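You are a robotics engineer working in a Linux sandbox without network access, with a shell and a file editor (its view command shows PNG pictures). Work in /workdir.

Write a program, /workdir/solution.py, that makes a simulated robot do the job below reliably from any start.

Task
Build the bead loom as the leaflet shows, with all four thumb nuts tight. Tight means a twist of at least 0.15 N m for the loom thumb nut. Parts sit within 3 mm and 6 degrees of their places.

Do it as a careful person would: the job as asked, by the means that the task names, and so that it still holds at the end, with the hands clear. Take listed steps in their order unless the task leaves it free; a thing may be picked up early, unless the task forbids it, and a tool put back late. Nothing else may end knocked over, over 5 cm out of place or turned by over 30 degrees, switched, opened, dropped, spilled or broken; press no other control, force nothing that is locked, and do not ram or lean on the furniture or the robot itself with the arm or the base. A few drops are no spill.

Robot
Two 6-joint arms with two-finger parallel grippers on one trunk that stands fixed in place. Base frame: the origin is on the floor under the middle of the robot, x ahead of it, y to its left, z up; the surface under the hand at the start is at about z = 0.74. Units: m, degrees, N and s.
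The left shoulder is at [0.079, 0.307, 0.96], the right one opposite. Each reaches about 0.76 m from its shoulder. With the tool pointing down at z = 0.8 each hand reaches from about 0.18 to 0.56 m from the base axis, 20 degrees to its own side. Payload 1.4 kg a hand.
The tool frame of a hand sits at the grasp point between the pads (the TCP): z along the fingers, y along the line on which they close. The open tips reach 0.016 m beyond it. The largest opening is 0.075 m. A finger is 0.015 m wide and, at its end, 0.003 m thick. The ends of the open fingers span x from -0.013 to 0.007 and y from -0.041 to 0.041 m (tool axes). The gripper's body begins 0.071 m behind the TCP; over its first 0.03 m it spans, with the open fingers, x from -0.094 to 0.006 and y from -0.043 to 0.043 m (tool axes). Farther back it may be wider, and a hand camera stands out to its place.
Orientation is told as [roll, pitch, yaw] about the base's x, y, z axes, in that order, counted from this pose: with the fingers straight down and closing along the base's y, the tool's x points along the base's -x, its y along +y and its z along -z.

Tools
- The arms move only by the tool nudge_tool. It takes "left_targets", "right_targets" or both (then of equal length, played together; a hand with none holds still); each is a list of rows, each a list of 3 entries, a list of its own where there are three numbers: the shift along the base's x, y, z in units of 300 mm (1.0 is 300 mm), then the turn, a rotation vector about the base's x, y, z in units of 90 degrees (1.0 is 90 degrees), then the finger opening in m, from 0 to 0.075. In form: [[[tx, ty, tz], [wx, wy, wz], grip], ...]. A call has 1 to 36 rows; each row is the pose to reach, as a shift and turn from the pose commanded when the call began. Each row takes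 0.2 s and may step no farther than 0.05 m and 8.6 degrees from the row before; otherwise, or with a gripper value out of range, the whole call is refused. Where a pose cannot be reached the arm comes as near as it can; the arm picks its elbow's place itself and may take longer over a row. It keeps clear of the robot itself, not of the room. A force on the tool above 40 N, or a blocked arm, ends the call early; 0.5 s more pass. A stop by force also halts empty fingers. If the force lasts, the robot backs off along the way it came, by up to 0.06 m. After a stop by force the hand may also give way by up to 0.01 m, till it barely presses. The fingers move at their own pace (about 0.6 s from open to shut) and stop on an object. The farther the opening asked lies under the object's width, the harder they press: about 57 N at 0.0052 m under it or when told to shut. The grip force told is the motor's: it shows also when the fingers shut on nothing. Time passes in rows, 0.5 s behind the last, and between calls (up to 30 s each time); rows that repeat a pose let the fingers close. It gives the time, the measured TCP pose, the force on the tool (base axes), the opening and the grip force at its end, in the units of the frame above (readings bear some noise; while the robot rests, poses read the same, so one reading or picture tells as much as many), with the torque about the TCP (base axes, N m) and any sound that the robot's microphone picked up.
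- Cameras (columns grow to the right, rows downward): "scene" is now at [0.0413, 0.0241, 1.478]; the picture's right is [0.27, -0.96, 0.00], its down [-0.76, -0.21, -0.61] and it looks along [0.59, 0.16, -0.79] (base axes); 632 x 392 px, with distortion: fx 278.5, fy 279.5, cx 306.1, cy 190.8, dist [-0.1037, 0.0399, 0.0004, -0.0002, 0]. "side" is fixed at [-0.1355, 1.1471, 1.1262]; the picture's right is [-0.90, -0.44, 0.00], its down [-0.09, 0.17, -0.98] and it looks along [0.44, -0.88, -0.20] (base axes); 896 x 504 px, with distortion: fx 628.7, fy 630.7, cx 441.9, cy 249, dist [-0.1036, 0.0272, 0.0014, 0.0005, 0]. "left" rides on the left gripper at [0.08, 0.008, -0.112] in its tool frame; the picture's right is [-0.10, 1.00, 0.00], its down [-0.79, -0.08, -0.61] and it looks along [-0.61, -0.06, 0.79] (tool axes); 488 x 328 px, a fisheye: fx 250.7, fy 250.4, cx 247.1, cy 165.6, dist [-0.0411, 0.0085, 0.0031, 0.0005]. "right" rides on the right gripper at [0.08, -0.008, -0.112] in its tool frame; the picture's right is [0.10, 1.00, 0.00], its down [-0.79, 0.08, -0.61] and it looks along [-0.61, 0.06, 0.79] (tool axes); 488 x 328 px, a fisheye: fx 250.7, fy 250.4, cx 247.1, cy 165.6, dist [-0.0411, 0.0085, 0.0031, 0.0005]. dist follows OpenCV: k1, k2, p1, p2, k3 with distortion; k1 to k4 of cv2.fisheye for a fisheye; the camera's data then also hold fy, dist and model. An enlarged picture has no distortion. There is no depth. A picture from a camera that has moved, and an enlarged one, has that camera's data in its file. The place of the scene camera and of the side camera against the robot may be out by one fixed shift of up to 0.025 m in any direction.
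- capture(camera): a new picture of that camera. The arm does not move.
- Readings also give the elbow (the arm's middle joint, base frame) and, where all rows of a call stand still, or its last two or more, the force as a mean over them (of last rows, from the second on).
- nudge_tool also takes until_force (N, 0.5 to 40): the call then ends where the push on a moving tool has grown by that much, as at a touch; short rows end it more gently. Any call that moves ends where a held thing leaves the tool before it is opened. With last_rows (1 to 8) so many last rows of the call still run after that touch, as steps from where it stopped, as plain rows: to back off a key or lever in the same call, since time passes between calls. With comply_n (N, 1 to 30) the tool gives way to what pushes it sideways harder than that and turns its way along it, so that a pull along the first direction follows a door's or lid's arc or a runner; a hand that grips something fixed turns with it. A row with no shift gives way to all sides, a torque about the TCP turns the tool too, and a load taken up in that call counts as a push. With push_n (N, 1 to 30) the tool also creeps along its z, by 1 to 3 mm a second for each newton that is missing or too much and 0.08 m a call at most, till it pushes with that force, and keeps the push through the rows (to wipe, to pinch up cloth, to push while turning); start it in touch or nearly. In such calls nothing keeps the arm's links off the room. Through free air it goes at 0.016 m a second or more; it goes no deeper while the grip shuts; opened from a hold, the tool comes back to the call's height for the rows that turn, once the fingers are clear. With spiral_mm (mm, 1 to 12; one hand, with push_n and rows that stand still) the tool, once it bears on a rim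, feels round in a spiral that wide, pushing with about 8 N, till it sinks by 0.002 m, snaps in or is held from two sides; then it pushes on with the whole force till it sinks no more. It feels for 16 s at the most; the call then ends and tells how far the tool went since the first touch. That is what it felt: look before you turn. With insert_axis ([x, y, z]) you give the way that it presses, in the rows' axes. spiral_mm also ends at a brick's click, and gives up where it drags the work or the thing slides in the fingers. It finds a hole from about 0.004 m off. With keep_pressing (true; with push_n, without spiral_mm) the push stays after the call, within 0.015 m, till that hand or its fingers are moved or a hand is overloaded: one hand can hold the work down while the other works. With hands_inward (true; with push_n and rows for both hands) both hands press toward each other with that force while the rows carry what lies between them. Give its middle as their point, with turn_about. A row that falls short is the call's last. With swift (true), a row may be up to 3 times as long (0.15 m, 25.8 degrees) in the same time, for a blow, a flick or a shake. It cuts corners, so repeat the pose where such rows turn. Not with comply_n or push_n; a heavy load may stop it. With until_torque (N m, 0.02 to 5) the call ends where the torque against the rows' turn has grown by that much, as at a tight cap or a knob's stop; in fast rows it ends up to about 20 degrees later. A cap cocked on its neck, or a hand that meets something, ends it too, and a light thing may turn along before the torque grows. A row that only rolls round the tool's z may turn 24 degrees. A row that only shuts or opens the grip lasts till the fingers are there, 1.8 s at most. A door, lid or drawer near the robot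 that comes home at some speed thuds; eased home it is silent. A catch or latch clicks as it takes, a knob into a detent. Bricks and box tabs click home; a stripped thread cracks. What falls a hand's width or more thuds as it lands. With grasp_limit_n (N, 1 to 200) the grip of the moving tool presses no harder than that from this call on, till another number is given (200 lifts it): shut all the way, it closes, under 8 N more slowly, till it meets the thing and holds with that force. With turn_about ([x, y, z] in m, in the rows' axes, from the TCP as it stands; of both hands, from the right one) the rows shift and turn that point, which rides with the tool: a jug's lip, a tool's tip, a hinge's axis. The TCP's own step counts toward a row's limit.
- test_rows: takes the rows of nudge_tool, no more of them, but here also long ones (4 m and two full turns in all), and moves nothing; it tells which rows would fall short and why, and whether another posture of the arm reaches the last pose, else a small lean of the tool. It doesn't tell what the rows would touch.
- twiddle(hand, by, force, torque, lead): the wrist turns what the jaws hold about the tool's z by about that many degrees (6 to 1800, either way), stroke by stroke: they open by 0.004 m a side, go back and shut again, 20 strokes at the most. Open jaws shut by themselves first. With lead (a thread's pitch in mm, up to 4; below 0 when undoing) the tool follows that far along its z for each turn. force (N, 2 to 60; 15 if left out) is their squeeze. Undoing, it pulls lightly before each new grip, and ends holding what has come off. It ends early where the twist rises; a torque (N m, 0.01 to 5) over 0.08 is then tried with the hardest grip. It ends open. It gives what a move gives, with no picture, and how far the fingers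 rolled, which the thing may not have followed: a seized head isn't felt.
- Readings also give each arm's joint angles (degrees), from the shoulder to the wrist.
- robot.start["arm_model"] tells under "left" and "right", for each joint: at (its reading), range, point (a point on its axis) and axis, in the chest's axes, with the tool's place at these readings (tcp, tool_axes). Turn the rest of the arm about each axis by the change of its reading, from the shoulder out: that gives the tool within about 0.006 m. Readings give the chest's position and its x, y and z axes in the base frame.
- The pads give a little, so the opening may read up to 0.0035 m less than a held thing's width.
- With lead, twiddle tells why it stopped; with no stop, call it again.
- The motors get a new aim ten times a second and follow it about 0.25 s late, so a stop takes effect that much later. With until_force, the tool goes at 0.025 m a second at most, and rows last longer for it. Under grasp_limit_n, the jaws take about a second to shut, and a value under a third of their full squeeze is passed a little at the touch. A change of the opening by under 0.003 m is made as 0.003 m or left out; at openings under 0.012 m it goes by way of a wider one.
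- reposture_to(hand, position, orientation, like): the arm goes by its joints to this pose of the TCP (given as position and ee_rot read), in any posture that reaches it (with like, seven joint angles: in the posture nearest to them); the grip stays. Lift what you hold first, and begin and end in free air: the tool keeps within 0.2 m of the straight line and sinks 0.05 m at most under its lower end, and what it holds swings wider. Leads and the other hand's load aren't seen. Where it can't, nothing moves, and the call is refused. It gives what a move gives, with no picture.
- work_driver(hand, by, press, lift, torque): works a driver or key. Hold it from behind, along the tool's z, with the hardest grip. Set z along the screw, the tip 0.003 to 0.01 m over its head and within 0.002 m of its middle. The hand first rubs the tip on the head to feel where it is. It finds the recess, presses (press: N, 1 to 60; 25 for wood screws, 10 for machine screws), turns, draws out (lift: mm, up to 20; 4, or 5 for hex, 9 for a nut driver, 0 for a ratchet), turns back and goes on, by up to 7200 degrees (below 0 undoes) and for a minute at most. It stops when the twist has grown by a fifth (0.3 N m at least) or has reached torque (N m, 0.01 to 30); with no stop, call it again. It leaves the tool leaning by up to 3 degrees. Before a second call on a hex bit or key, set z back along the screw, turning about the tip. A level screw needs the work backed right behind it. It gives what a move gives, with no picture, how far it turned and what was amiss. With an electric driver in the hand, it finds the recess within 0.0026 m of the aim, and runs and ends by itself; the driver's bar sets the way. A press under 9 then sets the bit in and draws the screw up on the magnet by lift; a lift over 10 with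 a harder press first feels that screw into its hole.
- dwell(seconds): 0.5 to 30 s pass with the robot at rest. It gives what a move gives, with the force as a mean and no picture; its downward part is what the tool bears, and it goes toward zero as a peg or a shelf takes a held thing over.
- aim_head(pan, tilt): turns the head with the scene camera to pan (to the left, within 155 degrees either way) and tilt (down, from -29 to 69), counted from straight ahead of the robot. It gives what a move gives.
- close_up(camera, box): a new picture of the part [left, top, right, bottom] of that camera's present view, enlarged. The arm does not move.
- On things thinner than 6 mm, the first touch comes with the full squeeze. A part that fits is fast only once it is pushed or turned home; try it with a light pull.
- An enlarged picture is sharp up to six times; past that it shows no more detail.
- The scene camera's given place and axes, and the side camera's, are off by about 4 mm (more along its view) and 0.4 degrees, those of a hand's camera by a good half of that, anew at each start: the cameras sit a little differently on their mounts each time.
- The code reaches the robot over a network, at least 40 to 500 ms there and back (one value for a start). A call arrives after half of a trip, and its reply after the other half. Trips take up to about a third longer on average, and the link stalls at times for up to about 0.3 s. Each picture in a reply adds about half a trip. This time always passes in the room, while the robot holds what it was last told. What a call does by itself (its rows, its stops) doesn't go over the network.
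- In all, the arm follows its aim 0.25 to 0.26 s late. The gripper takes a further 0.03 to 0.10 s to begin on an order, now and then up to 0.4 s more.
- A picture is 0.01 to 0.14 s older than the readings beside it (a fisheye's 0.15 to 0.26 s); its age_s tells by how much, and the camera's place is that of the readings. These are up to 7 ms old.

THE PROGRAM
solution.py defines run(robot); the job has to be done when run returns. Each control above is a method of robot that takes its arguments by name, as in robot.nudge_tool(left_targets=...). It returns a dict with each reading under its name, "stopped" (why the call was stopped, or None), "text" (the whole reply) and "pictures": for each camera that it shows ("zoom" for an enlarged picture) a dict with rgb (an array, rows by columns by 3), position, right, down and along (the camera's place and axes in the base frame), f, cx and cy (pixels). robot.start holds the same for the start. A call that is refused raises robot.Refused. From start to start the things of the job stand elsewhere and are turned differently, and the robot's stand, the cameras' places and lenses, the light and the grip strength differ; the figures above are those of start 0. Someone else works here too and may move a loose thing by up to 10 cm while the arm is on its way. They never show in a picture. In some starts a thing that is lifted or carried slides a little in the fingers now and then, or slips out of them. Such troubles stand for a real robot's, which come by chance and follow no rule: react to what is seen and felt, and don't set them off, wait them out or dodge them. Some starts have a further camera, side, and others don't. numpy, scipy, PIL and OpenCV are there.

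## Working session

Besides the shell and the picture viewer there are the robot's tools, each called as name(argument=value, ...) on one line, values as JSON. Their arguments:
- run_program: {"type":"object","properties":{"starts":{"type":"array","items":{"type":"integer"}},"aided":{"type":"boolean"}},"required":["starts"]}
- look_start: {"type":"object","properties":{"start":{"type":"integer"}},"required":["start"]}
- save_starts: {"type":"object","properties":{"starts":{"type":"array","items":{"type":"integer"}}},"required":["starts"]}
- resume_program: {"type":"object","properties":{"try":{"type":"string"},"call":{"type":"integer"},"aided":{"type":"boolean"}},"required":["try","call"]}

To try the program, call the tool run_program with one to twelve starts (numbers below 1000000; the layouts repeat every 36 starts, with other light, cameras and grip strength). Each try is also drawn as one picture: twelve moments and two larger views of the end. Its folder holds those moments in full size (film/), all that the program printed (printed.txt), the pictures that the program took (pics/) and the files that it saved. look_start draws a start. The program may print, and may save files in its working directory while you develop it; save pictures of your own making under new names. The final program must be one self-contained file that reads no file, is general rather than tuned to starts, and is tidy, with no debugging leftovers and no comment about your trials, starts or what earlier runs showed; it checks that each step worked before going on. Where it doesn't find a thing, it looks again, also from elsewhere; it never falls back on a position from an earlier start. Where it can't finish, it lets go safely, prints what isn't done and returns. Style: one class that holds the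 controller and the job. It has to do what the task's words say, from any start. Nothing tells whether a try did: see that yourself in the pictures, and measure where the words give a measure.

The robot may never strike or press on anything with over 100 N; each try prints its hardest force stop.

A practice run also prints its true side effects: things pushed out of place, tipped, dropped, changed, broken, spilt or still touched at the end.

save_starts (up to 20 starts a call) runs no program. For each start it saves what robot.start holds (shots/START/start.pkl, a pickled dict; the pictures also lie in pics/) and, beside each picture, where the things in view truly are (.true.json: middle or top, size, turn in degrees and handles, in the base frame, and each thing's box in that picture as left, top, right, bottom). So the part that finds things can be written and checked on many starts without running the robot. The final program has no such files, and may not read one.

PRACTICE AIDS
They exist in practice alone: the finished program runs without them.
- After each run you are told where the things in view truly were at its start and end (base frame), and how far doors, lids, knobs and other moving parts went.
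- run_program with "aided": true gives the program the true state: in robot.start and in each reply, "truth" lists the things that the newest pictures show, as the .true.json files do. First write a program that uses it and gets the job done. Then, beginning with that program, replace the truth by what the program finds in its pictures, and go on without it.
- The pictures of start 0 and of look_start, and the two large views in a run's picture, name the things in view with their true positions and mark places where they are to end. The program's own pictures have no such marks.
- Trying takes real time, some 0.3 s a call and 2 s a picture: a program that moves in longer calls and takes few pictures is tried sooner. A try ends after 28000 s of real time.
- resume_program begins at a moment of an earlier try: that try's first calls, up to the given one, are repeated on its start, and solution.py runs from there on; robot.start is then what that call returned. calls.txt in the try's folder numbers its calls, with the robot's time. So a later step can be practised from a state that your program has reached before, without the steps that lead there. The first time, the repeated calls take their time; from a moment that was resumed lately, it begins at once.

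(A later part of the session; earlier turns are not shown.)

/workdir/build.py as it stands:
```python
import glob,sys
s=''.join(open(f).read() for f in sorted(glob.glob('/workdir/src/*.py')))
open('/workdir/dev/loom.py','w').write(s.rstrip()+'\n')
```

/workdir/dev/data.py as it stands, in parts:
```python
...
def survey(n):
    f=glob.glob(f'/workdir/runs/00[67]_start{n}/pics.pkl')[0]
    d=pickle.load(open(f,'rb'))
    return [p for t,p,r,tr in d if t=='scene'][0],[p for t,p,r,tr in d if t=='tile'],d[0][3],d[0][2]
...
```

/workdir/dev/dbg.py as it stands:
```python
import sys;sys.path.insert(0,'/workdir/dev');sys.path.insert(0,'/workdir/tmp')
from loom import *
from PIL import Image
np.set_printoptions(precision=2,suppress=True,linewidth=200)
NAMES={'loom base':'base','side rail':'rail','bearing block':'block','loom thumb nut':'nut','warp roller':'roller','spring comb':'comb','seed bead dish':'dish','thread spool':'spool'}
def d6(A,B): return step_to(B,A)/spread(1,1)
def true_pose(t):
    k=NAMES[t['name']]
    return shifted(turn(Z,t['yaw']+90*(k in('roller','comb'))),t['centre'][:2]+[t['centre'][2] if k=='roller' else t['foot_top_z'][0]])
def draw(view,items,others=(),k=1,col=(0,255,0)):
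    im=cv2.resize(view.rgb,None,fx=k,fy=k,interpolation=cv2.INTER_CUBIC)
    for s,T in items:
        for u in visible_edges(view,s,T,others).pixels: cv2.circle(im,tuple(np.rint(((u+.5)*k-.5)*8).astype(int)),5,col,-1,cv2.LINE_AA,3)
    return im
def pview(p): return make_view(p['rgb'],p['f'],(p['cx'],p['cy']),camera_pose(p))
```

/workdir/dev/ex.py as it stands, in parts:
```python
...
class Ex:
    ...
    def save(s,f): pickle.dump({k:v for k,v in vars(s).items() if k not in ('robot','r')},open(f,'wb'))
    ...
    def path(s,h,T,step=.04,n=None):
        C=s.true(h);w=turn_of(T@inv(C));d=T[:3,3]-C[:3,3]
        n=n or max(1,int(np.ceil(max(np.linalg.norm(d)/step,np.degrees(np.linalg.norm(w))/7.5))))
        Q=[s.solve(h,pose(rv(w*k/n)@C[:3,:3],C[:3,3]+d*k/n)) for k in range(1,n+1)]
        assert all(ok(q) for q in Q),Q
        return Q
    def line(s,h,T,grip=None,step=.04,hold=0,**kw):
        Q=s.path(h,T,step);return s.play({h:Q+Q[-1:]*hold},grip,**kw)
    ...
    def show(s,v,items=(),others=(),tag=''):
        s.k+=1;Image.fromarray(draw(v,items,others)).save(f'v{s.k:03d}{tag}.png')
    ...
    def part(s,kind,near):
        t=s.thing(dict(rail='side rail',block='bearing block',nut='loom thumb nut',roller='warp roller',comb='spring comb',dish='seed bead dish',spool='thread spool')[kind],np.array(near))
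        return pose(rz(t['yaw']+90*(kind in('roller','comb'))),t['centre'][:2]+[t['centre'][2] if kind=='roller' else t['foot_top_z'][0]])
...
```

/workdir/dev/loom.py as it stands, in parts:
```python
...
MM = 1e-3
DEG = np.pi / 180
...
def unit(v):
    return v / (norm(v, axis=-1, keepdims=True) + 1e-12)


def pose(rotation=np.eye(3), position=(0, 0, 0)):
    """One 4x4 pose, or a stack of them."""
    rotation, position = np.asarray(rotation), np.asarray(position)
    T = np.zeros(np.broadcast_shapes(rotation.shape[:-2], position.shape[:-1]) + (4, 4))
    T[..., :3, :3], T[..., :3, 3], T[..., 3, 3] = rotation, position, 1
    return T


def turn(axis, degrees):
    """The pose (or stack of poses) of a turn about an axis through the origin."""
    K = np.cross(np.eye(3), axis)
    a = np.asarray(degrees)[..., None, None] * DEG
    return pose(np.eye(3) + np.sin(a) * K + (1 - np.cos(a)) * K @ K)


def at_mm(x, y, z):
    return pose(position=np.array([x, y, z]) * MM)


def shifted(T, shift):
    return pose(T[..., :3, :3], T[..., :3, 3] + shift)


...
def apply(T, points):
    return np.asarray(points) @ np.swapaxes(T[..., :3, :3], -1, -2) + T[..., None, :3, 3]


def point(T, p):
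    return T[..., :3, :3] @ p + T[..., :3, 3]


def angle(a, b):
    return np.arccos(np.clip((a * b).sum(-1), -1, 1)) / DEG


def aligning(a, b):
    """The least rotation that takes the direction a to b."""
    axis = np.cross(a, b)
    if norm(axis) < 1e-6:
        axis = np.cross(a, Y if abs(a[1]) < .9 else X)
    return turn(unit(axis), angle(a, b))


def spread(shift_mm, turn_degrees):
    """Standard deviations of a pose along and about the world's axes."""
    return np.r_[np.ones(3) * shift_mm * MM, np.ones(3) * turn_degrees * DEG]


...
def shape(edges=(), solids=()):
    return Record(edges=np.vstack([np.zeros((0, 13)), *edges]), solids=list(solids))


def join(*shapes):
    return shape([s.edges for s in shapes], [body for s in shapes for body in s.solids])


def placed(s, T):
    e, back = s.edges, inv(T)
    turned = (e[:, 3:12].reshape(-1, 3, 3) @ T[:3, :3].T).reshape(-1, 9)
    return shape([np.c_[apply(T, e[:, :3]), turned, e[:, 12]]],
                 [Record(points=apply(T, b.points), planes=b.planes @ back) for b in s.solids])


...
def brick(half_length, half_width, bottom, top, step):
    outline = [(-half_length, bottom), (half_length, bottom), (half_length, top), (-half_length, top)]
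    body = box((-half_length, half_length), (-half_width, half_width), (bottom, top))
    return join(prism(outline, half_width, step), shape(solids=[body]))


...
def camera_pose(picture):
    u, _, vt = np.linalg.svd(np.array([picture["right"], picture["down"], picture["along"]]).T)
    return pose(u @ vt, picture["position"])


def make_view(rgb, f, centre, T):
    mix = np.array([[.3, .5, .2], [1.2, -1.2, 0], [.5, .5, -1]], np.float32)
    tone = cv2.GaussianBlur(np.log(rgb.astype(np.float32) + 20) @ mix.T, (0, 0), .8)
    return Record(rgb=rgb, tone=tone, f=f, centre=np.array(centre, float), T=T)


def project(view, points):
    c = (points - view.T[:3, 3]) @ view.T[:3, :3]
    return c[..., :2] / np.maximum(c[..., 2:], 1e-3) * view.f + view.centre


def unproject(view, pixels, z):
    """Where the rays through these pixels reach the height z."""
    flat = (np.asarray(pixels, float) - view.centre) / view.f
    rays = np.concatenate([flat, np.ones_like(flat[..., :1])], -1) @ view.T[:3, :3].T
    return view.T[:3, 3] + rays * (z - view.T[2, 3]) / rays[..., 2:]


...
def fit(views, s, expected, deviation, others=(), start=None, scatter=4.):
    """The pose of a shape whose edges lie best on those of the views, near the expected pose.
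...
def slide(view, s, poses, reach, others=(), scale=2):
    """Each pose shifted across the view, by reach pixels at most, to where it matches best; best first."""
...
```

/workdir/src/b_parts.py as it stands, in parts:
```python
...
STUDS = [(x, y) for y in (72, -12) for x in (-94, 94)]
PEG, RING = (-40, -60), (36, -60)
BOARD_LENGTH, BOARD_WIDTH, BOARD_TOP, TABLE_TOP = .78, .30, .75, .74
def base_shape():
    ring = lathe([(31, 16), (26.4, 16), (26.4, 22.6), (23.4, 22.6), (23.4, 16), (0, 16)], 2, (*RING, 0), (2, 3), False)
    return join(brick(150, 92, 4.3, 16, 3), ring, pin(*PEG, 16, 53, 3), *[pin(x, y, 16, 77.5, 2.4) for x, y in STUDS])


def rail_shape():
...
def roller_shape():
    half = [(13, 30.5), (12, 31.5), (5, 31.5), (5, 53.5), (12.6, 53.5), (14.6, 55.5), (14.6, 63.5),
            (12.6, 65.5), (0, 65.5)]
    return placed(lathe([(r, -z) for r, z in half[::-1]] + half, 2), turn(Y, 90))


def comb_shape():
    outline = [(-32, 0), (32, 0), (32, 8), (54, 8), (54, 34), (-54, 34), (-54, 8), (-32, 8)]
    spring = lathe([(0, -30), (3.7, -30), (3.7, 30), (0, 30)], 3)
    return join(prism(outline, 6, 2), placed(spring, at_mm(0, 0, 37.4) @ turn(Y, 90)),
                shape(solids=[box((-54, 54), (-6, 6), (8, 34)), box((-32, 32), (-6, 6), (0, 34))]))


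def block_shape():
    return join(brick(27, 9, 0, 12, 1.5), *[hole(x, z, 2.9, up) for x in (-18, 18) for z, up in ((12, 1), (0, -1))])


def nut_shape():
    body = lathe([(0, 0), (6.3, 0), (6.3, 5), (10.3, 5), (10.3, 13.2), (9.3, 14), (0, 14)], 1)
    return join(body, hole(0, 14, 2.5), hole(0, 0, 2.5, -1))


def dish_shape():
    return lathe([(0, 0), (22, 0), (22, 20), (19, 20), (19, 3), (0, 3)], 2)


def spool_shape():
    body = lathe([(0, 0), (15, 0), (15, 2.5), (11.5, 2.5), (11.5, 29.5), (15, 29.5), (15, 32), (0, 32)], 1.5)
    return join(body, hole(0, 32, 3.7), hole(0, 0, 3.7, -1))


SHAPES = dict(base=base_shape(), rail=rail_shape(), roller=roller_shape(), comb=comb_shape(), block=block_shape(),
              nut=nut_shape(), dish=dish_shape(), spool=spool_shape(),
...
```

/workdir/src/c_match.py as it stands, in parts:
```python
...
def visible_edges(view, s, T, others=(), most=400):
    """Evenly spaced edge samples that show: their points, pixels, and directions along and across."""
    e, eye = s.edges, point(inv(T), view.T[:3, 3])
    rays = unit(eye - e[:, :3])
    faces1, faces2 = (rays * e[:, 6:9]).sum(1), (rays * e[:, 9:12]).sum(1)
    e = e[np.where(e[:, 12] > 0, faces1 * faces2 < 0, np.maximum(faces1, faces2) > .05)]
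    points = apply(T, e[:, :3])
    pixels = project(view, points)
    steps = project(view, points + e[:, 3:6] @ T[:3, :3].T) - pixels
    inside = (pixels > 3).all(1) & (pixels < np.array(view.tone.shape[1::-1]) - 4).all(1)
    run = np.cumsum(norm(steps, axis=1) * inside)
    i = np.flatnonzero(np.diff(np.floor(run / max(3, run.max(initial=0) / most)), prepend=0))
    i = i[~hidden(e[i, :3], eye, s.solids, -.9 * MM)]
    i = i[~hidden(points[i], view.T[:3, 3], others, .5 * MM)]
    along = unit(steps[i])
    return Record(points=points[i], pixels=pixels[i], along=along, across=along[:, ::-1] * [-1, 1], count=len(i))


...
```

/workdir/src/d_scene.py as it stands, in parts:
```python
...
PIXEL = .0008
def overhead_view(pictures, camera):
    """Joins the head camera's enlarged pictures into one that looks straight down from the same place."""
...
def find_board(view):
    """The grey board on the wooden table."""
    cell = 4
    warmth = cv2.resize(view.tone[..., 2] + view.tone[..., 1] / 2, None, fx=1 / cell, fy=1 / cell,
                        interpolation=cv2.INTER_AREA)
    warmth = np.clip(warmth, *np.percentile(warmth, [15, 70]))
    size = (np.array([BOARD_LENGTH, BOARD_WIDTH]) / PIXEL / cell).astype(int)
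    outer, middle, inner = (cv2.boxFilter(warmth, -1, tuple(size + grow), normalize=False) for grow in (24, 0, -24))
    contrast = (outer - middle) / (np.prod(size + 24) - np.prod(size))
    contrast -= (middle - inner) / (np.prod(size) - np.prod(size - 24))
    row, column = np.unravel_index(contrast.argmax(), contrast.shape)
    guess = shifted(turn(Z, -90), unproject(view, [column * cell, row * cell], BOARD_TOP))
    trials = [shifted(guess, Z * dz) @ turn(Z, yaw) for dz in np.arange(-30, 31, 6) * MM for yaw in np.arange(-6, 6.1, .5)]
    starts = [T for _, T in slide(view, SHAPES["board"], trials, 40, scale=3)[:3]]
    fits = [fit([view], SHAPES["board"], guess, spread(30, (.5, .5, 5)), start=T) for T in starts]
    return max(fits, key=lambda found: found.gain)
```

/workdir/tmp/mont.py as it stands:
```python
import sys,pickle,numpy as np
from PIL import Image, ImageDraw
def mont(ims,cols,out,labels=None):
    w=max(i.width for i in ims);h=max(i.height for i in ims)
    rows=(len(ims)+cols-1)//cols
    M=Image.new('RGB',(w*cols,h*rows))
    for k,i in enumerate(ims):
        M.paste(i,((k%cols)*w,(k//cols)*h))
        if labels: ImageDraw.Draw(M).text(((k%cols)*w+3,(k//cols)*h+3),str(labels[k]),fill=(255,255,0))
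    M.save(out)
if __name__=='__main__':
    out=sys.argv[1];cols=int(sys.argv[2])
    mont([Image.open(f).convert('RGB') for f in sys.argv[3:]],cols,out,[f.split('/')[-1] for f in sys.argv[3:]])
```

View /workdir/tmp/a.png

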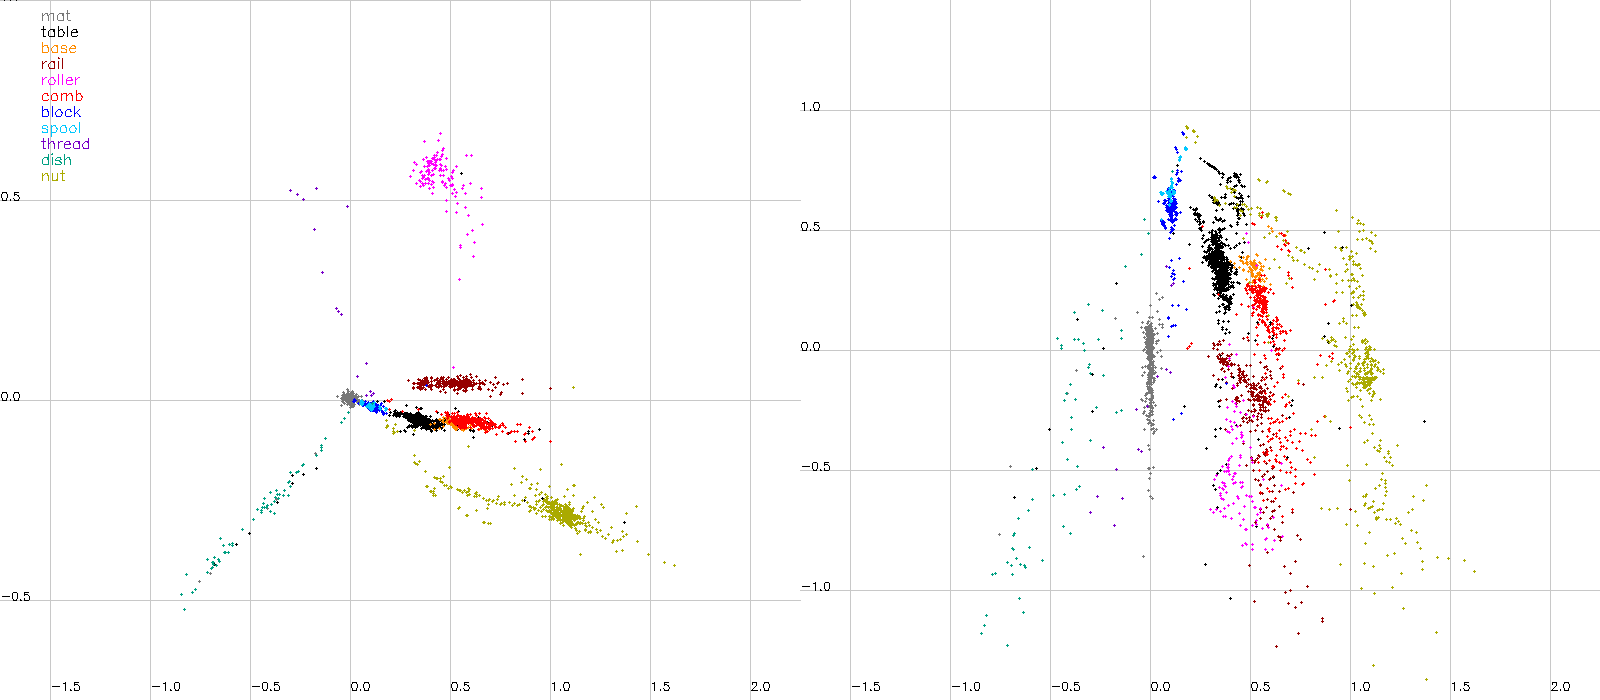

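```bash
cd /workdir; python3 - <<'E'
s=open('src/b_parts.py').read()
s=s[:s.index("SHAPES = dict(")]+'''def kind(outline, middle, colours, probes, rests, places, round_about=None, two_sided=False):
    """All that is known of one kind of part.

    probes: points (mm) along x with the colour that shows there. rests: the ways that it can lie, as
    (its direction that points up, the lean that it rights itself from), each one move from the one before.
    places: where such parts sit on the base. same: the turns that leave it looking the same.
    """
    middle = np.array([0, 0, middle]) * MM
    same = turn(Z, [0, 180]) if round_about is not Z else turn(Z, np.arange(0, 360, 15))
    if round_about is X:
        same = (same[:, None] @ turn(X, np.arange(0, 360, 15))).reshape(-1, 4, 4)
    if two_sided:
        same = np.vstack([same, same @ pose(position=2 * middle) @ turn(X, 180)])
    return Record(shape=outline, middle=middle, colours=colours, probes=probes, rests=rests, places=places,
                  round_about=round_about, same=same, size=norm(outline.edges[:, :3] - middle, axis=1).max())


def across(x, z):
    return [at_mm(side * x, 30, z) @ turn(Z, 90) for side in (-1, 1)]


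BOARD = join(brick(390, 150, -10, -2, 6), brick(387, 147, -2, 0, 6))
KINDS = dict(
    base=kind(base_shape(), 16, ["wood"], [(x, "wood") for x in range(-140, 141, 20)], [(Z, 0)], [np.eye(4)]),
    rail=kind(rail_shape(), 18, ["brown"], [(x, "brown") for x in range(-130, 131, 20)], [(Z, 5), (X, 0), (Y, 20)],
              [at_mm(0, y, 16) for y in (72, -12)]),
    roller=kind(roller_shape(), 0, ["pink", "wood"], [(-60, "pink"), (0, "wood"), (60, "pink")], [(Z, 5), (X, 0)],
                across(112, 39), round_about=X),
    comb=kind(comb_shape(), 20, ["wood"], [(x, "wood") for x in range(-48, 49, 12)], [(Z, 3), (X, 0), (Y, 20)],
              across(52, 28)),
    block=kind(block_shape(), 6, ["white"], [(x, "white") for x in (-24, -8, 0, 8, 24)], [(Z, 25), (Y, 10), (X, 0)],
               [at_mm(x, y, 52) for y in (72, -12) for x in (-112, 112)], two_sided=True),
    nut=kind(nut_shape(), 8, ["brass"], [(0, "brass")], [(Z, 15), (X, 10), (-Z, 20)],
             [at_mm(x, y, 64) for x, y in STUDS], round_about=Z),
    dish=kind(dish_shape(), 10, ["teal"], [(0, "teal")], [(Z, 25), (X, 5), (-Z, 25)], [at_mm(*RING, 16)],
              round_about=Z),
    spool=kind(spool_shape(), 16, ["white", "purple"], [(0, "purple")], [(Z, 20), (X, 20)], [at_mm(*PEG, 16)],
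               round_about=Z, two_sided=True))


'''
open('src/b_parts.py','w').write(s)
s=open('src/d_scene.py').read().replace('SHAPES["board"]','BOARD').replace("spread(30, (.5, .5, 5))","spread(30, (.25, .25, 5))")
s+='''def inside_board(board, points):
    """How far within the board's rim each point lies; below zero outside it."""
    local = np.abs((points[..., :2] - board[:2, 3]) @ board[:2, :2])
    return np.minimum(BOARD_LENGTH / 2 - local[..., 0], BOARD_WIDTH / 2 - local[..., 1])


def floor_under(board, points, base=None):
    """The height of the table, the board or the base's top under each point."""
    z = TABLE_TOP + np.clip(3 * inside_board(board, points), 0, BOARD_TOP - TABLE_TOP)
    if base is not None:
        local = apply(inv(base), points.reshape(-1, 3)).reshape(points.shape)
        on_base = (np.abs(local[..., :2]) < [.148, .09]).all(-1)
        z = np.where(on_base, points[..., 2] - local[..., 2] + 16 * MM, z)
    return z


def colour_masks(view, board):
    """Which pixels of the overhead view show which colour, judged against the board's grey felt."""
    log = np.log(cv2.GaussianBlur(view.rgb, (0, 0), 1).astype(np.float32) + 8)
    felt = np.zeros(log.shape[:2], np.uint8)
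    corners = [(x * .38, y * .14, 0) for x, y in ((-1, -1), (1, -1), (1, 1), (-1, 1))]
    cv2.fillConvexPoly(felt, project(view, apply(board, corners)).astype(np.int32), 1)
    samples = log[felt > 0][::20]
    warmth = samples[:, 0] - samples[:, 2]
    log -= np.median(samples[warmth < np.median(warmth)], axis=0)
    warm, pink = log[..., 0] - log[..., 2], (log[..., 0] + log[..., 2]) / 2 - log[..., 1]
    light = log.mean(-1)
    beige = (pink > -.14) & (pink < -.015)
    table = np.median(warm[(felt == 0) & beige & (warm > .2)])
    return dict(wood=beige & (warm > table + .11), brown=(pink > .01) & (pink < .16) & (warm > .22),
                pink=(pink > .25) & (warm > .15), purple=(pink > .15) & (warm < .15),
                brass=(pink < -.15) & (warm > .25), teal=(pink < -.06) & (warm < -.08),
                white=(np.abs(pink) < .06) & (warm > .04) & (warm < .2) & (light > -.25),
                table=beige & (warm > .17) & (light > -.5))


def large_blobs(mask, area):
    """The outlines of the mask's patches that cover more than that area."""
    mask = cv2.morphologyEx(mask.astype(np.uint8), cv2.MORPH_OPEN, np.ones((5, 5)))
    mask = cv2.morphologyEx(mask, cv2.MORPH_CLOSE, np.ones((5, 5)))
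    outlines = cv2.findContours(mask, cv2.RETR_EXTERNAL, cv2.CHAIN_APPROX_SIMPLE)[0]
    return [outline[:, 0] for outline in outlines if cv2.contourArea(outline) * PIXEL ** 2 > area]


def silhouette(view, s, T, low=(0, 0), size=None):
    """The pixels that a shape covers, in the window of that size whose corner is at low."""
    mask = np.zeros(view.rgb.shape[:2] if size is None else size[::-1], np.uint8)
    for body in s.solids:
        pixels = np.rint(project(view, apply(T, body.points)) - low).astype(np.int32)
        cv2.fillConvexPoly(mask, cv2.convexHull(pixels), 1)
    return mask > 0


def colour_overlap(view, k, T, mask, covered):
    """How well (0 to 1) the part's silhouette agrees with the pixels of its colours around it."""
    pixels = project(view, apply(T, k.shape.edges[:, :3]))
    low = np.clip(pixels.min(0) - 10, 0, np.array(mask.shape[::-1]) - 1).astype(int)
    high = np.clip(pixels.max(0) + 10, low + 1, mask.shape[::-1]).astype(int)
    window = np.s_[low[1]:high[1], low[0]:high[0]]
    own = silhouette(view, k.shape, T, low, high - low)
    near = (cv2.dilate(own.astype(np.uint8), np.ones((13, 13))) > 0) & ~covered[window]
    return (own & mask[window] & near).sum() / (((own | mask[window]) & near).sum() + 50)


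def colour_seeds(view, k, masks, covered, most):
    """Places and headings where the part's colours show in the right pattern, likeliest first."""
    cell = 4
    small = {name: cv2.GaussianBlur(cv2.resize((masks[name] & ~covered).astype(np.float32), None, fx=1 / cell,
                                               fy=1 / cell, interpolation=cv2.INTER_AREA), (0, 0), 1.3)
             for name in k.colours}
    yaws = np.arange(0, 180, min(10., .2 / k.size)) if len(k.probes) > 1 else np.zeros(1)
    best = np.zeros_like(small[k.colours[0]])
    heading = np.zeros_like(best)
    for yaw in yaws:
        way = -np.array([np.sin(yaw * DEG), np.cos(yaw * DEG)]) * MM / PIXEL / cell
        match = np.mean([np.sqrt(np.roll(small[name], np.rint(-x * way[::-1]).astype(int), (0, 1)))
                         for x, name in k.probes], axis=0) ** 2
        heading[match > best] = yaw
        best = np.maximum(best, match)
    seeds = []
    while len(seeds) < most and best.max() > .15:
        row, column = (int(i) for i in np.unravel_index(best.argmax(), best.shape))
        seeds.append((unproject(view, (np.array([column, row]) + .5) * cell, BOARD_TOP + k.middle[2]), heading[row, column]))
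        way = np.array([np.sin(heading[row, column] * DEG), np.cos(heading[row, column] * DEG)]) * k.size * .7
        ends = [tuple(int(i) for i in (column, row) + side * way / PIXEL / cell) for side in (-1, 1)]
        cv2.line(best, *ends, 0, 9)
    return seeds


def landed(k, T, eye, floor):
    """The pose slid along the line of sight until the part rests on the floor."""
    points = k.shape.edges[::2, :3]
    ray = point(T, k.middle) - eye
    for _ in range(3):
        world = apply(T, points)
        T = shifted(T, -ray / ray[2] * (world[:, 2] - floor(world)).min())
    return T


def ways_to_lie(k, middle, yaw, rim):
    """For each rest, trial poses with their middle there; beside a rim (a direction) also leaning ones."""
    steepest = min(40, .7 / k.size + 10) if k.size < .1 else 4
    leans = [np.eye(4)] if rim is None else turn(rim, np.linspace(-steepest, steepest, 7))
    for up, _ in k.rests:
        if k.round_about is not None and abs(up @ k.round_about) > .5:
            yaws = [0]
        elif len(k.probes) == 1 or up is X:
            yaws = np.arange(0, 360, 20)
        else:
            yaws = yaw + np.linspace(-1, 1, 5) * min(12, .3 / k.size)
            yaws = np.r_[yaws, yaws + 180] if up is Y else yaws
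        turns = [lean @ turn(Z, a) @ aligning(up, Z) for lean in leans for a in yaws]
        yield [shifted(R, middle - point(R, k.middle)) for R in turns]


def fit_resting(view, k, T, floor, others, lean, scatter=4.):
    """Fits a part that rests on the floor, with about that much doubt (degrees) about its lean."""
    for _ in range(2):
        T = landed(k, T, view.T[:3, 3], floor)
        found = fit([view], k.shape, T, spread((8, 8, 1.5), (lean, lean, 8)), others, scatter=scatter)
        T, scatter = found.T, 2
    return found


def rim_beside(board, k, middle):
    """The direction of the board's rim if a part there may lean on it, else None."""
    if abs(inside_board(board, middle)) > k.size + .008:
        return None
    local = np.abs(point(inv(board), middle))
    return board[:3, 1] if BOARD_LENGTH / 2 - local[0] < BOARD_WIDTH / 2 - local[1] else board[:3, 0]


def identify(view, k, middle, yaw, rim, floor, others, overlap, reach):
    """The best-fitting way for such a part to lie near middle."""
    found = []
    for trials in ways_to_lie(k, middle, yaw, rim):
        trials = [landed(k, T, view.T[:3, 3], floor) for T in trials]
        matches = slide(view, k.shape, trials, reach, others)[:6]
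        matches.sort(key=lambda match: -match[0] - overlap(match[1]) / 2)
        for _, T in matches[:1 if rim is None else 2]:
            result = fit_resting(view, k, T, floor, others, 1.5 if rim is None else 8)
            result.overlap = overlap(result.T)
            result.merit = result.score + result.overlap / 2
            found.append(result)
    return max(found, key=lambda result: result.merit)


'''
open('src/d_scene.py','w').write(s)
E
python3 build.py
cat > tmp/s4.py <<'E'
import sys;sys.path.insert(0,'dev')
from dbg import *;from data import *
import time,pickle
for n in map(int,sys.argv[1:]):
    sc,tiles,tr,r=survey(n);t0=time.time()
    C=camera_pose(tiles[0]);v=overhead_view(tiles,C);B=find_board(v).T
    level=shifted(turn(Z,np.degrees(np.arctan2(B[1,0],B[0,0]))),[B[0,3],B[1,3],BOARD_TOP]);C=level@inv(B)@C;B=level
    v=overhead_view(tiles,C);M=colour_masks(v,B)
    cov=np.zeros(v.rgb.shape[:2],np.uint8)
    for o in large_blobs(M['brass'],.002)+large_blobs(M['white'],.006): cv2.fillPoly(cov,[o],1)
    im=v.rgb//3
    for name,c in dict(table=(70,70,40),wood=(255,140,0),brown=(150,0,0),pink=(255,0,255),purple=(100,0,255),brass=(255,255,0),teal=(0,200,170),white=(255,255,255)).items(): im[M[name]]=c
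    im[cov>0]//=2
    Image.fromarray(im[::2,::2]).save(f'tmp/c{n}.png')
E
export OMP_NUM_THREADS=1 OPENBLAS_NUM_THREADS=1;python3 tmp/s4.py 0 2 3 4 6 18 7 13; python3 tmp/mont.py tmp/a.png 2 tmp/c{0,2,3,4,6,18,7,13}.png
```

```text
(no output)
```

View /workdir/tmp/a.png

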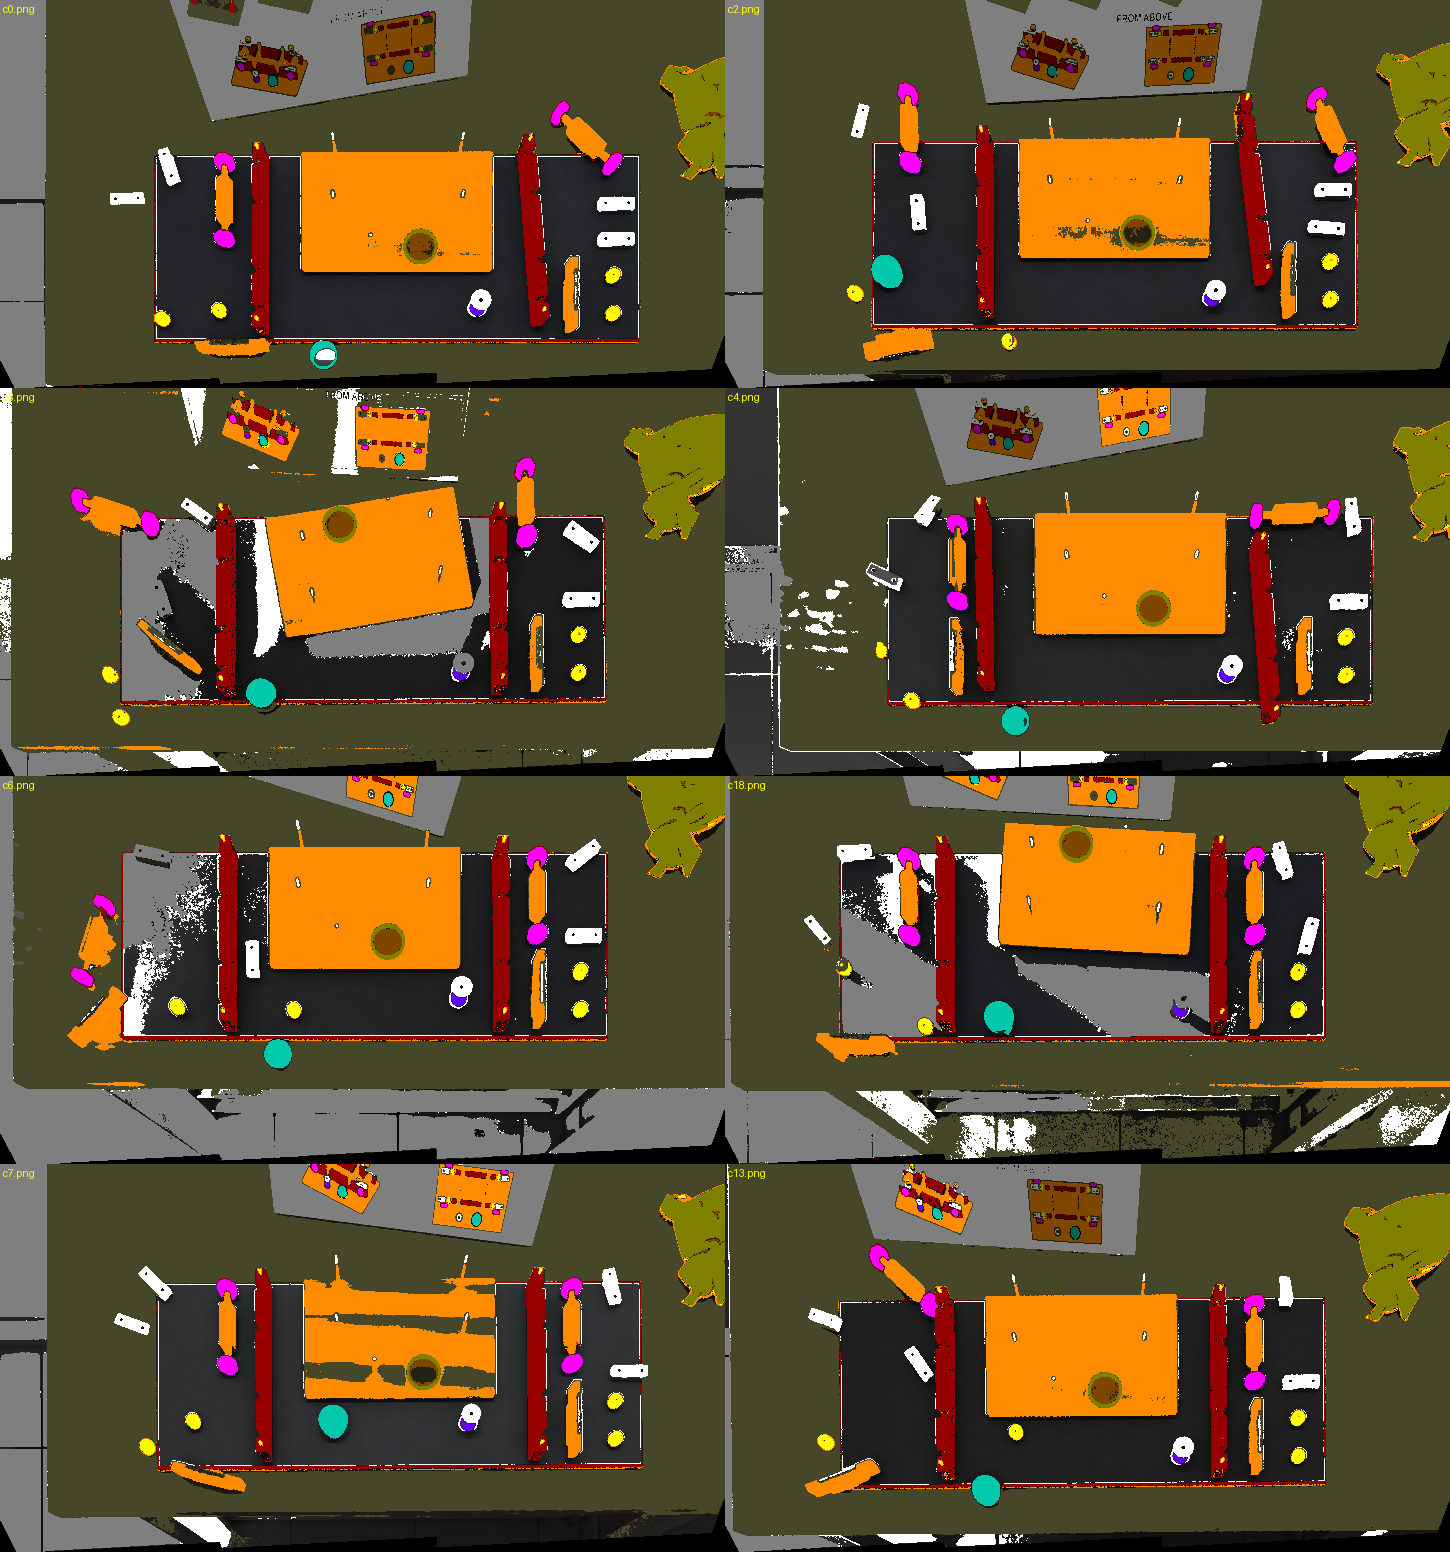

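```bash
cd /workdir; cat > tmp/l1.py <<'E'
import sys;sys.path.insert(0,'dev')
from dbg import *;from data import *
sc,tiles,tr,r=survey(2)
C=camera_pose(tiles[0]);v=overhead_view(tiles,C);B=find_board(v).T
level=shifted(turn(Z,np.degrees(np.arctan2(B[1,0],B[0,0]))),[B[0,3],B[1,3],BOARD_TOP]);C=level@inv(B)@C
K=np.array([[sc['f'],0,sc['cx']],[0,sc['fy'],sc['cy']],[0,0,1]]);K2=np.array([[900,0,350.],[0,900,560],[0,0,1]])
m=cv2.initUndistortRectifyMap(K,np.array(sc['dist']),None,K2,(700,500),cv2.CV_32FC1)
im=cv2.remap(sc['rgb'],*m,cv2.INTER_CUBIC);Image.fromarray(im).save('tmp/a.png')
w=make_view(im,900,(350,560),C)
if len(sys.argv)>1:
    u=np.array(sys.argv[1:],float).reshape(4,2);b=unproject(w,u[:2],.74);print(b,norm(b[0]-b[1]))
    d=unit(b[1]-b[0])
    for z in np.arange(.95,1.06,.01):
        t=unproject(w,u[2:],z);print(round(z,2),norm(t[0]-t[1]),(t-b)@d,norm(t-b,axis=1),angle(unit(t-b),Z))
E
python3 tmp/l1.py
```

```text
(no output)
```

View /workdir/tmp/a.png

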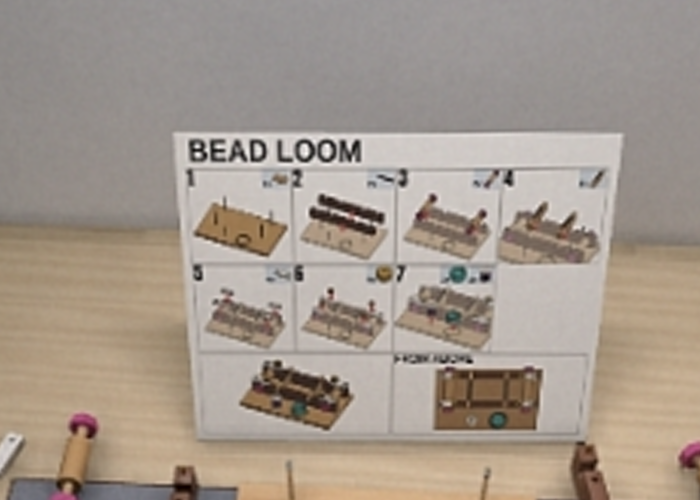

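```bash
cd /workdir; python3 tmp/l1.py 195 439 586 443 173 132 623 133
```

```text
[[ 0.69  0.21  0.74]
 [ 0.7  -0.22  0.74]] 0.4244643295018775
0.95 0.4675839454258122 [-0.02  0.02] [0.32 0.32] [48.48 49.06]
0.96 0.4587721837044728 [-0.01  0.02] [0.31 0.31] [45.03 45.62]
0.97 0.44996042198313346 [-0.01  0.01] [0.31 0.31] [41.48 42.08]
0.98 0.44114866026179417 [-0.01  0.01] [0.3  0.31] [37.84 38.46]
0.99 0.43233689854045476 [-0.  0.] [0.3 0.3] [34.15 34.78]
1.0 0.42352513681911547 [-0. -0.] [0.3 0.3] [30.45 31.09]
1.01 0.4147133750977761 [ 0.   -0.01] [0.3 0.3] [26.76 27.42]
1.02 0.4059016133764368 [ 0.01 -0.01] [0.3  0.31] [23.13 23.83]
1.03 0.39708985165509747 [ 0.01 -0.02] [0.31 0.31] [19.59 20.36]
1.04 0.38827808993375806 [ 0.01 -0.02] [0.31 0.31] [16.2  17.06]
1.05 0.37946632821241877 [ 0.02 -0.03] [0.32 0.32] [13.   14.03]
1.06 0.3706545664910794 [ 0.02 -0.03] [0.33 0.33] [10.08 11.36]
```

```bash
cd /workdir; python3 - <<'E'
s=open('src/b_parts.py').read()
s=s.replace('''KINDS = dict(
    base=kind(base_shape(), 16, ["wood"], [(x, "wood") for x in range(-140, 141, 20)], [(Z, 0)], [np.eye(4)]),
''','''LEAFLET = placed(brick(212, 1.5, 0, 300, 6), turn(X, -30))
BASE = base_shape()
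KINDS = dict(
''')
open('src/b_parts.py','w').write(s)
s=open('src/c_match.py').read()
s=s.replace("others, .5 * MM)]","others, -1 * MM)]")
open('src/c_match.py','w').write(s)
s=open('src/d_scene.py').read()
a=s.index('    light = log.mean(-1)');b=s.index('def silhouette')
s=s[:a]+'''    beige = (pink > -.14) & (pink < -.015)
    table = np.median(warm[(felt == 0) & beige & (warm > .2)])
    bluer, cooler = log[..., 2] - background(log[..., 2]), background(warm) - warm
    pale = (np.abs(pink) < .07) & (warm > -.05) & (warm < table - .05)
    return dict(wood=beige & (warm > table + .11), brown=(pink > .01) & (pink < .16) & (warm > .22),
                pink=(pink > .25) & (warm > .15), purple=(pink > .15) & (warm < .15),
                brass=without_specks((pink < -.15) & (warm > .25), 3), teal=(pink < -.06) & (warm < -.08),
                white=pale & ((bluer > .25) | (cooler > .13) & (warm > .05) & (bluer > -.3)),
                table=beige & (warm > .17))


def background(values):
    """The median of the surroundings, about a hand's width across."""
    small = np.clip(values[::4, ::4] * 80 + 128, 0, 255).astype(np.uint8)
    return (cv2.resize(cv2.medianBlur(small, 21), values.shape[::-1]).astype(np.float32) - 128) / 80


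def without_specks(mask, width):
    return cv2.morphologyEx(mask.astype(np.uint8), cv2.MORPH_OPEN, np.ones((width, width))) > 0


def large_patches(mask, area):
    """Only those patches of the mask that cover more than that area."""
    _, labels, stats, _ = cv2.connectedComponentsWithStats(without_specks(mask, 5).astype(np.uint8))
    large = stats[:, cv2.CC_STAT_AREA] * PIXEL ** 2 > area
    large[0] = False
    return cv2.dilate(large[labels].astype(np.uint8), np.ones((9, 9))) > 0


'''+s[b:]
s+='''def find_leaflet(view, board):
    """The leaflet's card, which stands behind the board; None if it does not show."""
    guess = board @ at_mm(0, 230, -10)
    T = slide(view, LEAFLET, [guess @ turn(Z, yaw) for yaw in np.arange(-30, 31)], 120, scale=3)[0][1]
    found = fit([view], LEAFLET, T, spread((10, 10, 1), (1, .2, 3)))
    return found.T if found.score > .2 else None


def find_base(view, board, wood):
    """The base, either way round, near the widest patch of wood."""
    patch = cv2.blur(wood[::4, ::4].astype(np.float32), (50, 50))
    row, column = np.unravel_index(patch.argmax(), patch.shape)
    middle = shifted(board, unproject(view, [column * 4, row * 4], BOARD_TOP) - board[:3, 3])
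    matches = slide(view, BASE, [middle @ turn(Z, yaw) for yaw in np.arange(0, 180, 1.5)], 90, scale=3)
    fits = [fit([view], BASE, T @ turn(Z, flip), spread((6, 6, 2), (1, 1, 3)))
            for _, T in matches[:2] for flip in (0, 180)]
    return max(fits, key=lambda found: found.gain)


def solids_of(scene, without=None):
    """The solids of the board, the base and the parts."""
    things = [(BOARD, shifted(scene.board, -2 * MM * Z)), (BASE, scene.base)]
    things += [(KINDS[part.kind].shape, part.T) for part in scene.parts if part is not without]
    return [body for s, T in things for body in placed(shape(solids=s.solids), T).solids]


def overlap_test(view, scene, masks, k, without=None):
    """The pixels that other things explain, and a measure of how well a pose of k explains the rest."""
    covered = scene.foreign.copy()
    for part in scene.parts:
        if part is not without:
            covered |= silhouette(view, KINDS[part.kind].shape, part.T)
    if "wood" in k.colours:
        covered |= silhouette(view, BASE, scene.base)
    mask = np.any([masks[name] for name in k.colours], axis=0)
    return covered, lambda T: colour_overlap(view, k, T, mask, covered)


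def find_parts(view, scene, masks, name):
    """Adds the parts of one kind that the scene lacks, as far as they show."""
    k = KINDS[name]
    missing = len(k.places) - sum(part.kind == name for part in scene.parts)
    if not missing:
        return
    covered, overlap = overlap_test(view, scene, masks, k)
    others, found = solids_of(scene), []
    for middle, yaw in colour_seeds(view, k, masks, covered, missing + 4):
        if sum(result.merit > .85 for result in found) < missing:
            result = identify(view, k, middle, yaw, rim_beside(scene.board, k, middle),
                              lambda points: floor_under(scene.board, points, scene.base), others, overlap, 14)
            twins = [other for other in found if norm(point(other.T, k.middle) - point(result.T, k.middle)) < .015]
            if all(result.merit > other.merit for other in twins):
                found = [other for other in found if not any(other is twin for twin in twins)] + [result]
    found.sort(key=lambda result: -result.merit)
    scene.parts += [Record(kind=name, T=result.T, score=result.score, merit=result.merit, place=None)
                    for result in found[:missing] if result.merit > .5]


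'''
open('src/d_scene.py','w').write(s)
E
python3 build.py
cat > tmp/s4.py <<'E'
import sys;sys.path.insert(0,'dev')
from dbg import *;from data import *
import time,pickle
for n in map(int,sys.argv[1:]) if sys.argv[1:] else ALL:
    sc,tiles,tr,r=survey(n);t0=time.time()
    C=camera_pose(tiles[0]);v=overhead_view(tiles,C);B=find_board(v).T
    level=shifted(turn(Z,np.degrees(np.arctan2(B[1,0],B[0,0]))),[B[0,3],B[1,3],BOARD_TOP]);C=level@inv(B)@C;B=level
    v=overhead_view(tiles,C);M=colour_masks(v,B)
    S=Record(board=B,leaflet=find_leaflet(v,B),parts=[])
    S.cloth=large_patches(M['brass'],.002);S.foreign=S.cloth|silhouette(v,LEAFLET,S.leaflet)
    f=find_base(v,B,M['wood']&~S.foreign);S.base=f.T;t1=time.time()
    for name in ('rail','roller','dish','spool','comb','block','nut'): find_parts(v,S,M,name)
    T=true_pose([t for t in tr if t['name']=='loom base'][0]);W=T@inv(S.base)
    W=shifted(turn(Z,np.degrees(np.arctan2(W[1,0],W[0,0]))),[0,0,0]);W[:2,3]=T[:2,3]-point(W,S.base[:3,3])[:2]
    out=[]
    for t in tr:
        name=NAMES[t['name']]
        if name=='base': continue
        k=KINDS[name];c=(k.shape.edges[:,:3].max(0)+k.shape.edges[:,:3].min(0))/2
        ps=[p for p in S.parts if p.kind==name]
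        if not ps: out.append(name+' MISSING');continue
        p=min(ps,key=lambda p:norm(point(W@p.T,c)-t['centre']));e=(point(W@p.T,c)-t['centre'])*1000
        tilt=angle(p.T[:3,2],Z)
        if name in('block','spool'): tilt=min(tilt,180-tilt);t['tilt']=min(t['tilt'],180-t['tilt'])
        if norm(e)>3 or (abs(tilt-t['tilt'])>5 and name!='roller') or p.merit<.75: out.append(f"{name} {e.round(0)} tilt {tilt:.0f}/{t['tilt']} s{p.score:.2f} m{p.merit:.2f}")
    print(n,len(S.parts),f'{t1-t0:.0f}+{time.time()-t1:.0f}s base {f.score:.2f} {d6(W@S.base,T)[2:]}','; '.join(out),flush=True)
    Image.fromarray(draw(v,[(LEAFLET,S.leaflet),(BASE,S.base)]+[(KINDS[p.kind].shape,p.T) for p in S.parts])).save(f'tmp/c{n}.png')
    S.camera=C;S.W=W;pickle.dump(S,open(f'tmp/scene{n}.pkl','wb'))
E
export OMP_NUM_THREADS=1 OPENBLAS_NUM_THREADS=1;python3 tmp/s4.py 0 1 2 3 4 5 6 7 > tmp/o1.txt & python3 tmp/s4.py 8 9 13 15 16 17 18 19 > tmp/o2.txt; wait; cat tmp/o1.txt tmp/o2.txt
```

```text
0 16 2+9s base 0.60 [-0.49 -0.13  0.09 -0.  ] block [-1.  0.  1.] tilt 5/0 s0.58 m0.92; dish [-0. -0.  3.] tilt 172/0 s0.63 m0.84
1 16 2+7s base 0.60 [-1.4   0.1   0.34  0.  ] block [-12.   3.  19.] tilt 49/0 s0.45 m0.84
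2 16 2+8s base 0.62 [-1.4  -0.09  0.42 -0.  ] nut [-1. -0.  1.] tilt 7/0 s0.59 m1.00
3 16 2+10s base 0.58 [-1.49  0.05  0.67  0.  ] roller [-4. -0. -0.] tilt 6/9 s0.58 m1.00; rail [-0.  0.  3.] tilt 1/0 s0.54 m0.98; comb [ 3. -1.  1.] tilt 1/0 s0.52 m0.81; block [-3. -1.  0.] tilt 3/0 s0.57 m0.89; dish [ 0. -1.  0.] tilt 178/0 s0.63 m1.03; nut [-2.  1.  0.] tilt 64/90 s0.45 m0.85; nut [ 3. -2.  0.] tilt 0/0 s0.69 m1.11
4 16 2+11s base 0.59 [-0.64 -0.16 -0.11  0.  ] nut [-2. -1.  1.] tilt 6/0 s0.69 m1.13
5 16 2+7s base 0.58 [1.49 0.02 1.06 0.  ] block [2. 1. 5.] tilt 46/0 s0.54 m0.96
6 16 2+11s base 0.56 [-0.24  0.17  0.22  0.  ] block [-165. -158.    0.] tilt 1/0 s0.62 m0.98; dish [-2. -1. 10.] tilt 149/0 s0.52 m0.94
7 16 2+8s base 0.59 [-1.18  0.28  0.32  0.  ] 
8 16 3+11s base 0.61 [-0.64 -0.15  0.01 -0.  ] block [-2. -4.  8.] tilt 47/0 s0.53 m0.92; block [-2.  2.  2.] tilt 66/90 s0.45 m0.78
9 16 2+11s base 0.59 [-1.4  -0.07  0.54 -0.  ] rail [-2. -1.  3.] tilt 1/0 s0.58 m0.99; rail [-2.  1.  3.] tilt 1/0 s0.58 m0.99; block [-5. -2. 10.] tilt 49/0 s0.47 m0.90; block [-88.  23.   6.] tilt 49/34 s0.47 m0.90; dish [1. 0. 1.] tilt 152/27 s0.64 m1.05
13 16 2+11s base 0.58 [-0.18  0.   -0.2  -0.  ] dish [-0.  0.  0.] tilt 158/22 s0.64 m1.09
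15 16 2+11s base 0.58 [-0.42  0.09  0.11  0.  ] 
16 16 2+7s base 0.61 [-1.22  0.1   0.34  0.  ] rail [-2.  1.  3.] tilt 1/0 s0.60 m1.03; block [-2.  2.  1.] tilt 86/90 s0.52 m0.74; dish [-1.  1.  1.] tilt 157/25 s0.65 m1.06
17 16 2+10s base 0.60 [-1.22 -0.06  0.32 -0.  ] 
18 16 2+11s base 0.58 [-0.38  0.19  0.16  0.  ] block [2. 3. 3.] tilt 45/0 s0.47 m0.87; dish [-3. -2.  4.] tilt 1/0 s0.56 m0.97
19 16 2+10s base 0.60 [-0.19  0.2  -0.17 -0.  ] comb [-17. -18.  35.] tilt 90/0 s0.27 m0.61; block [ 3.  2. -2.] tilt 23/24 s0.49 m0.82; block [-0.  0.  0.] tilt 89/90 s0.51 m0.72; nut [-1. -0.  0.] tilt 45/56 s0.53 m0.95
```

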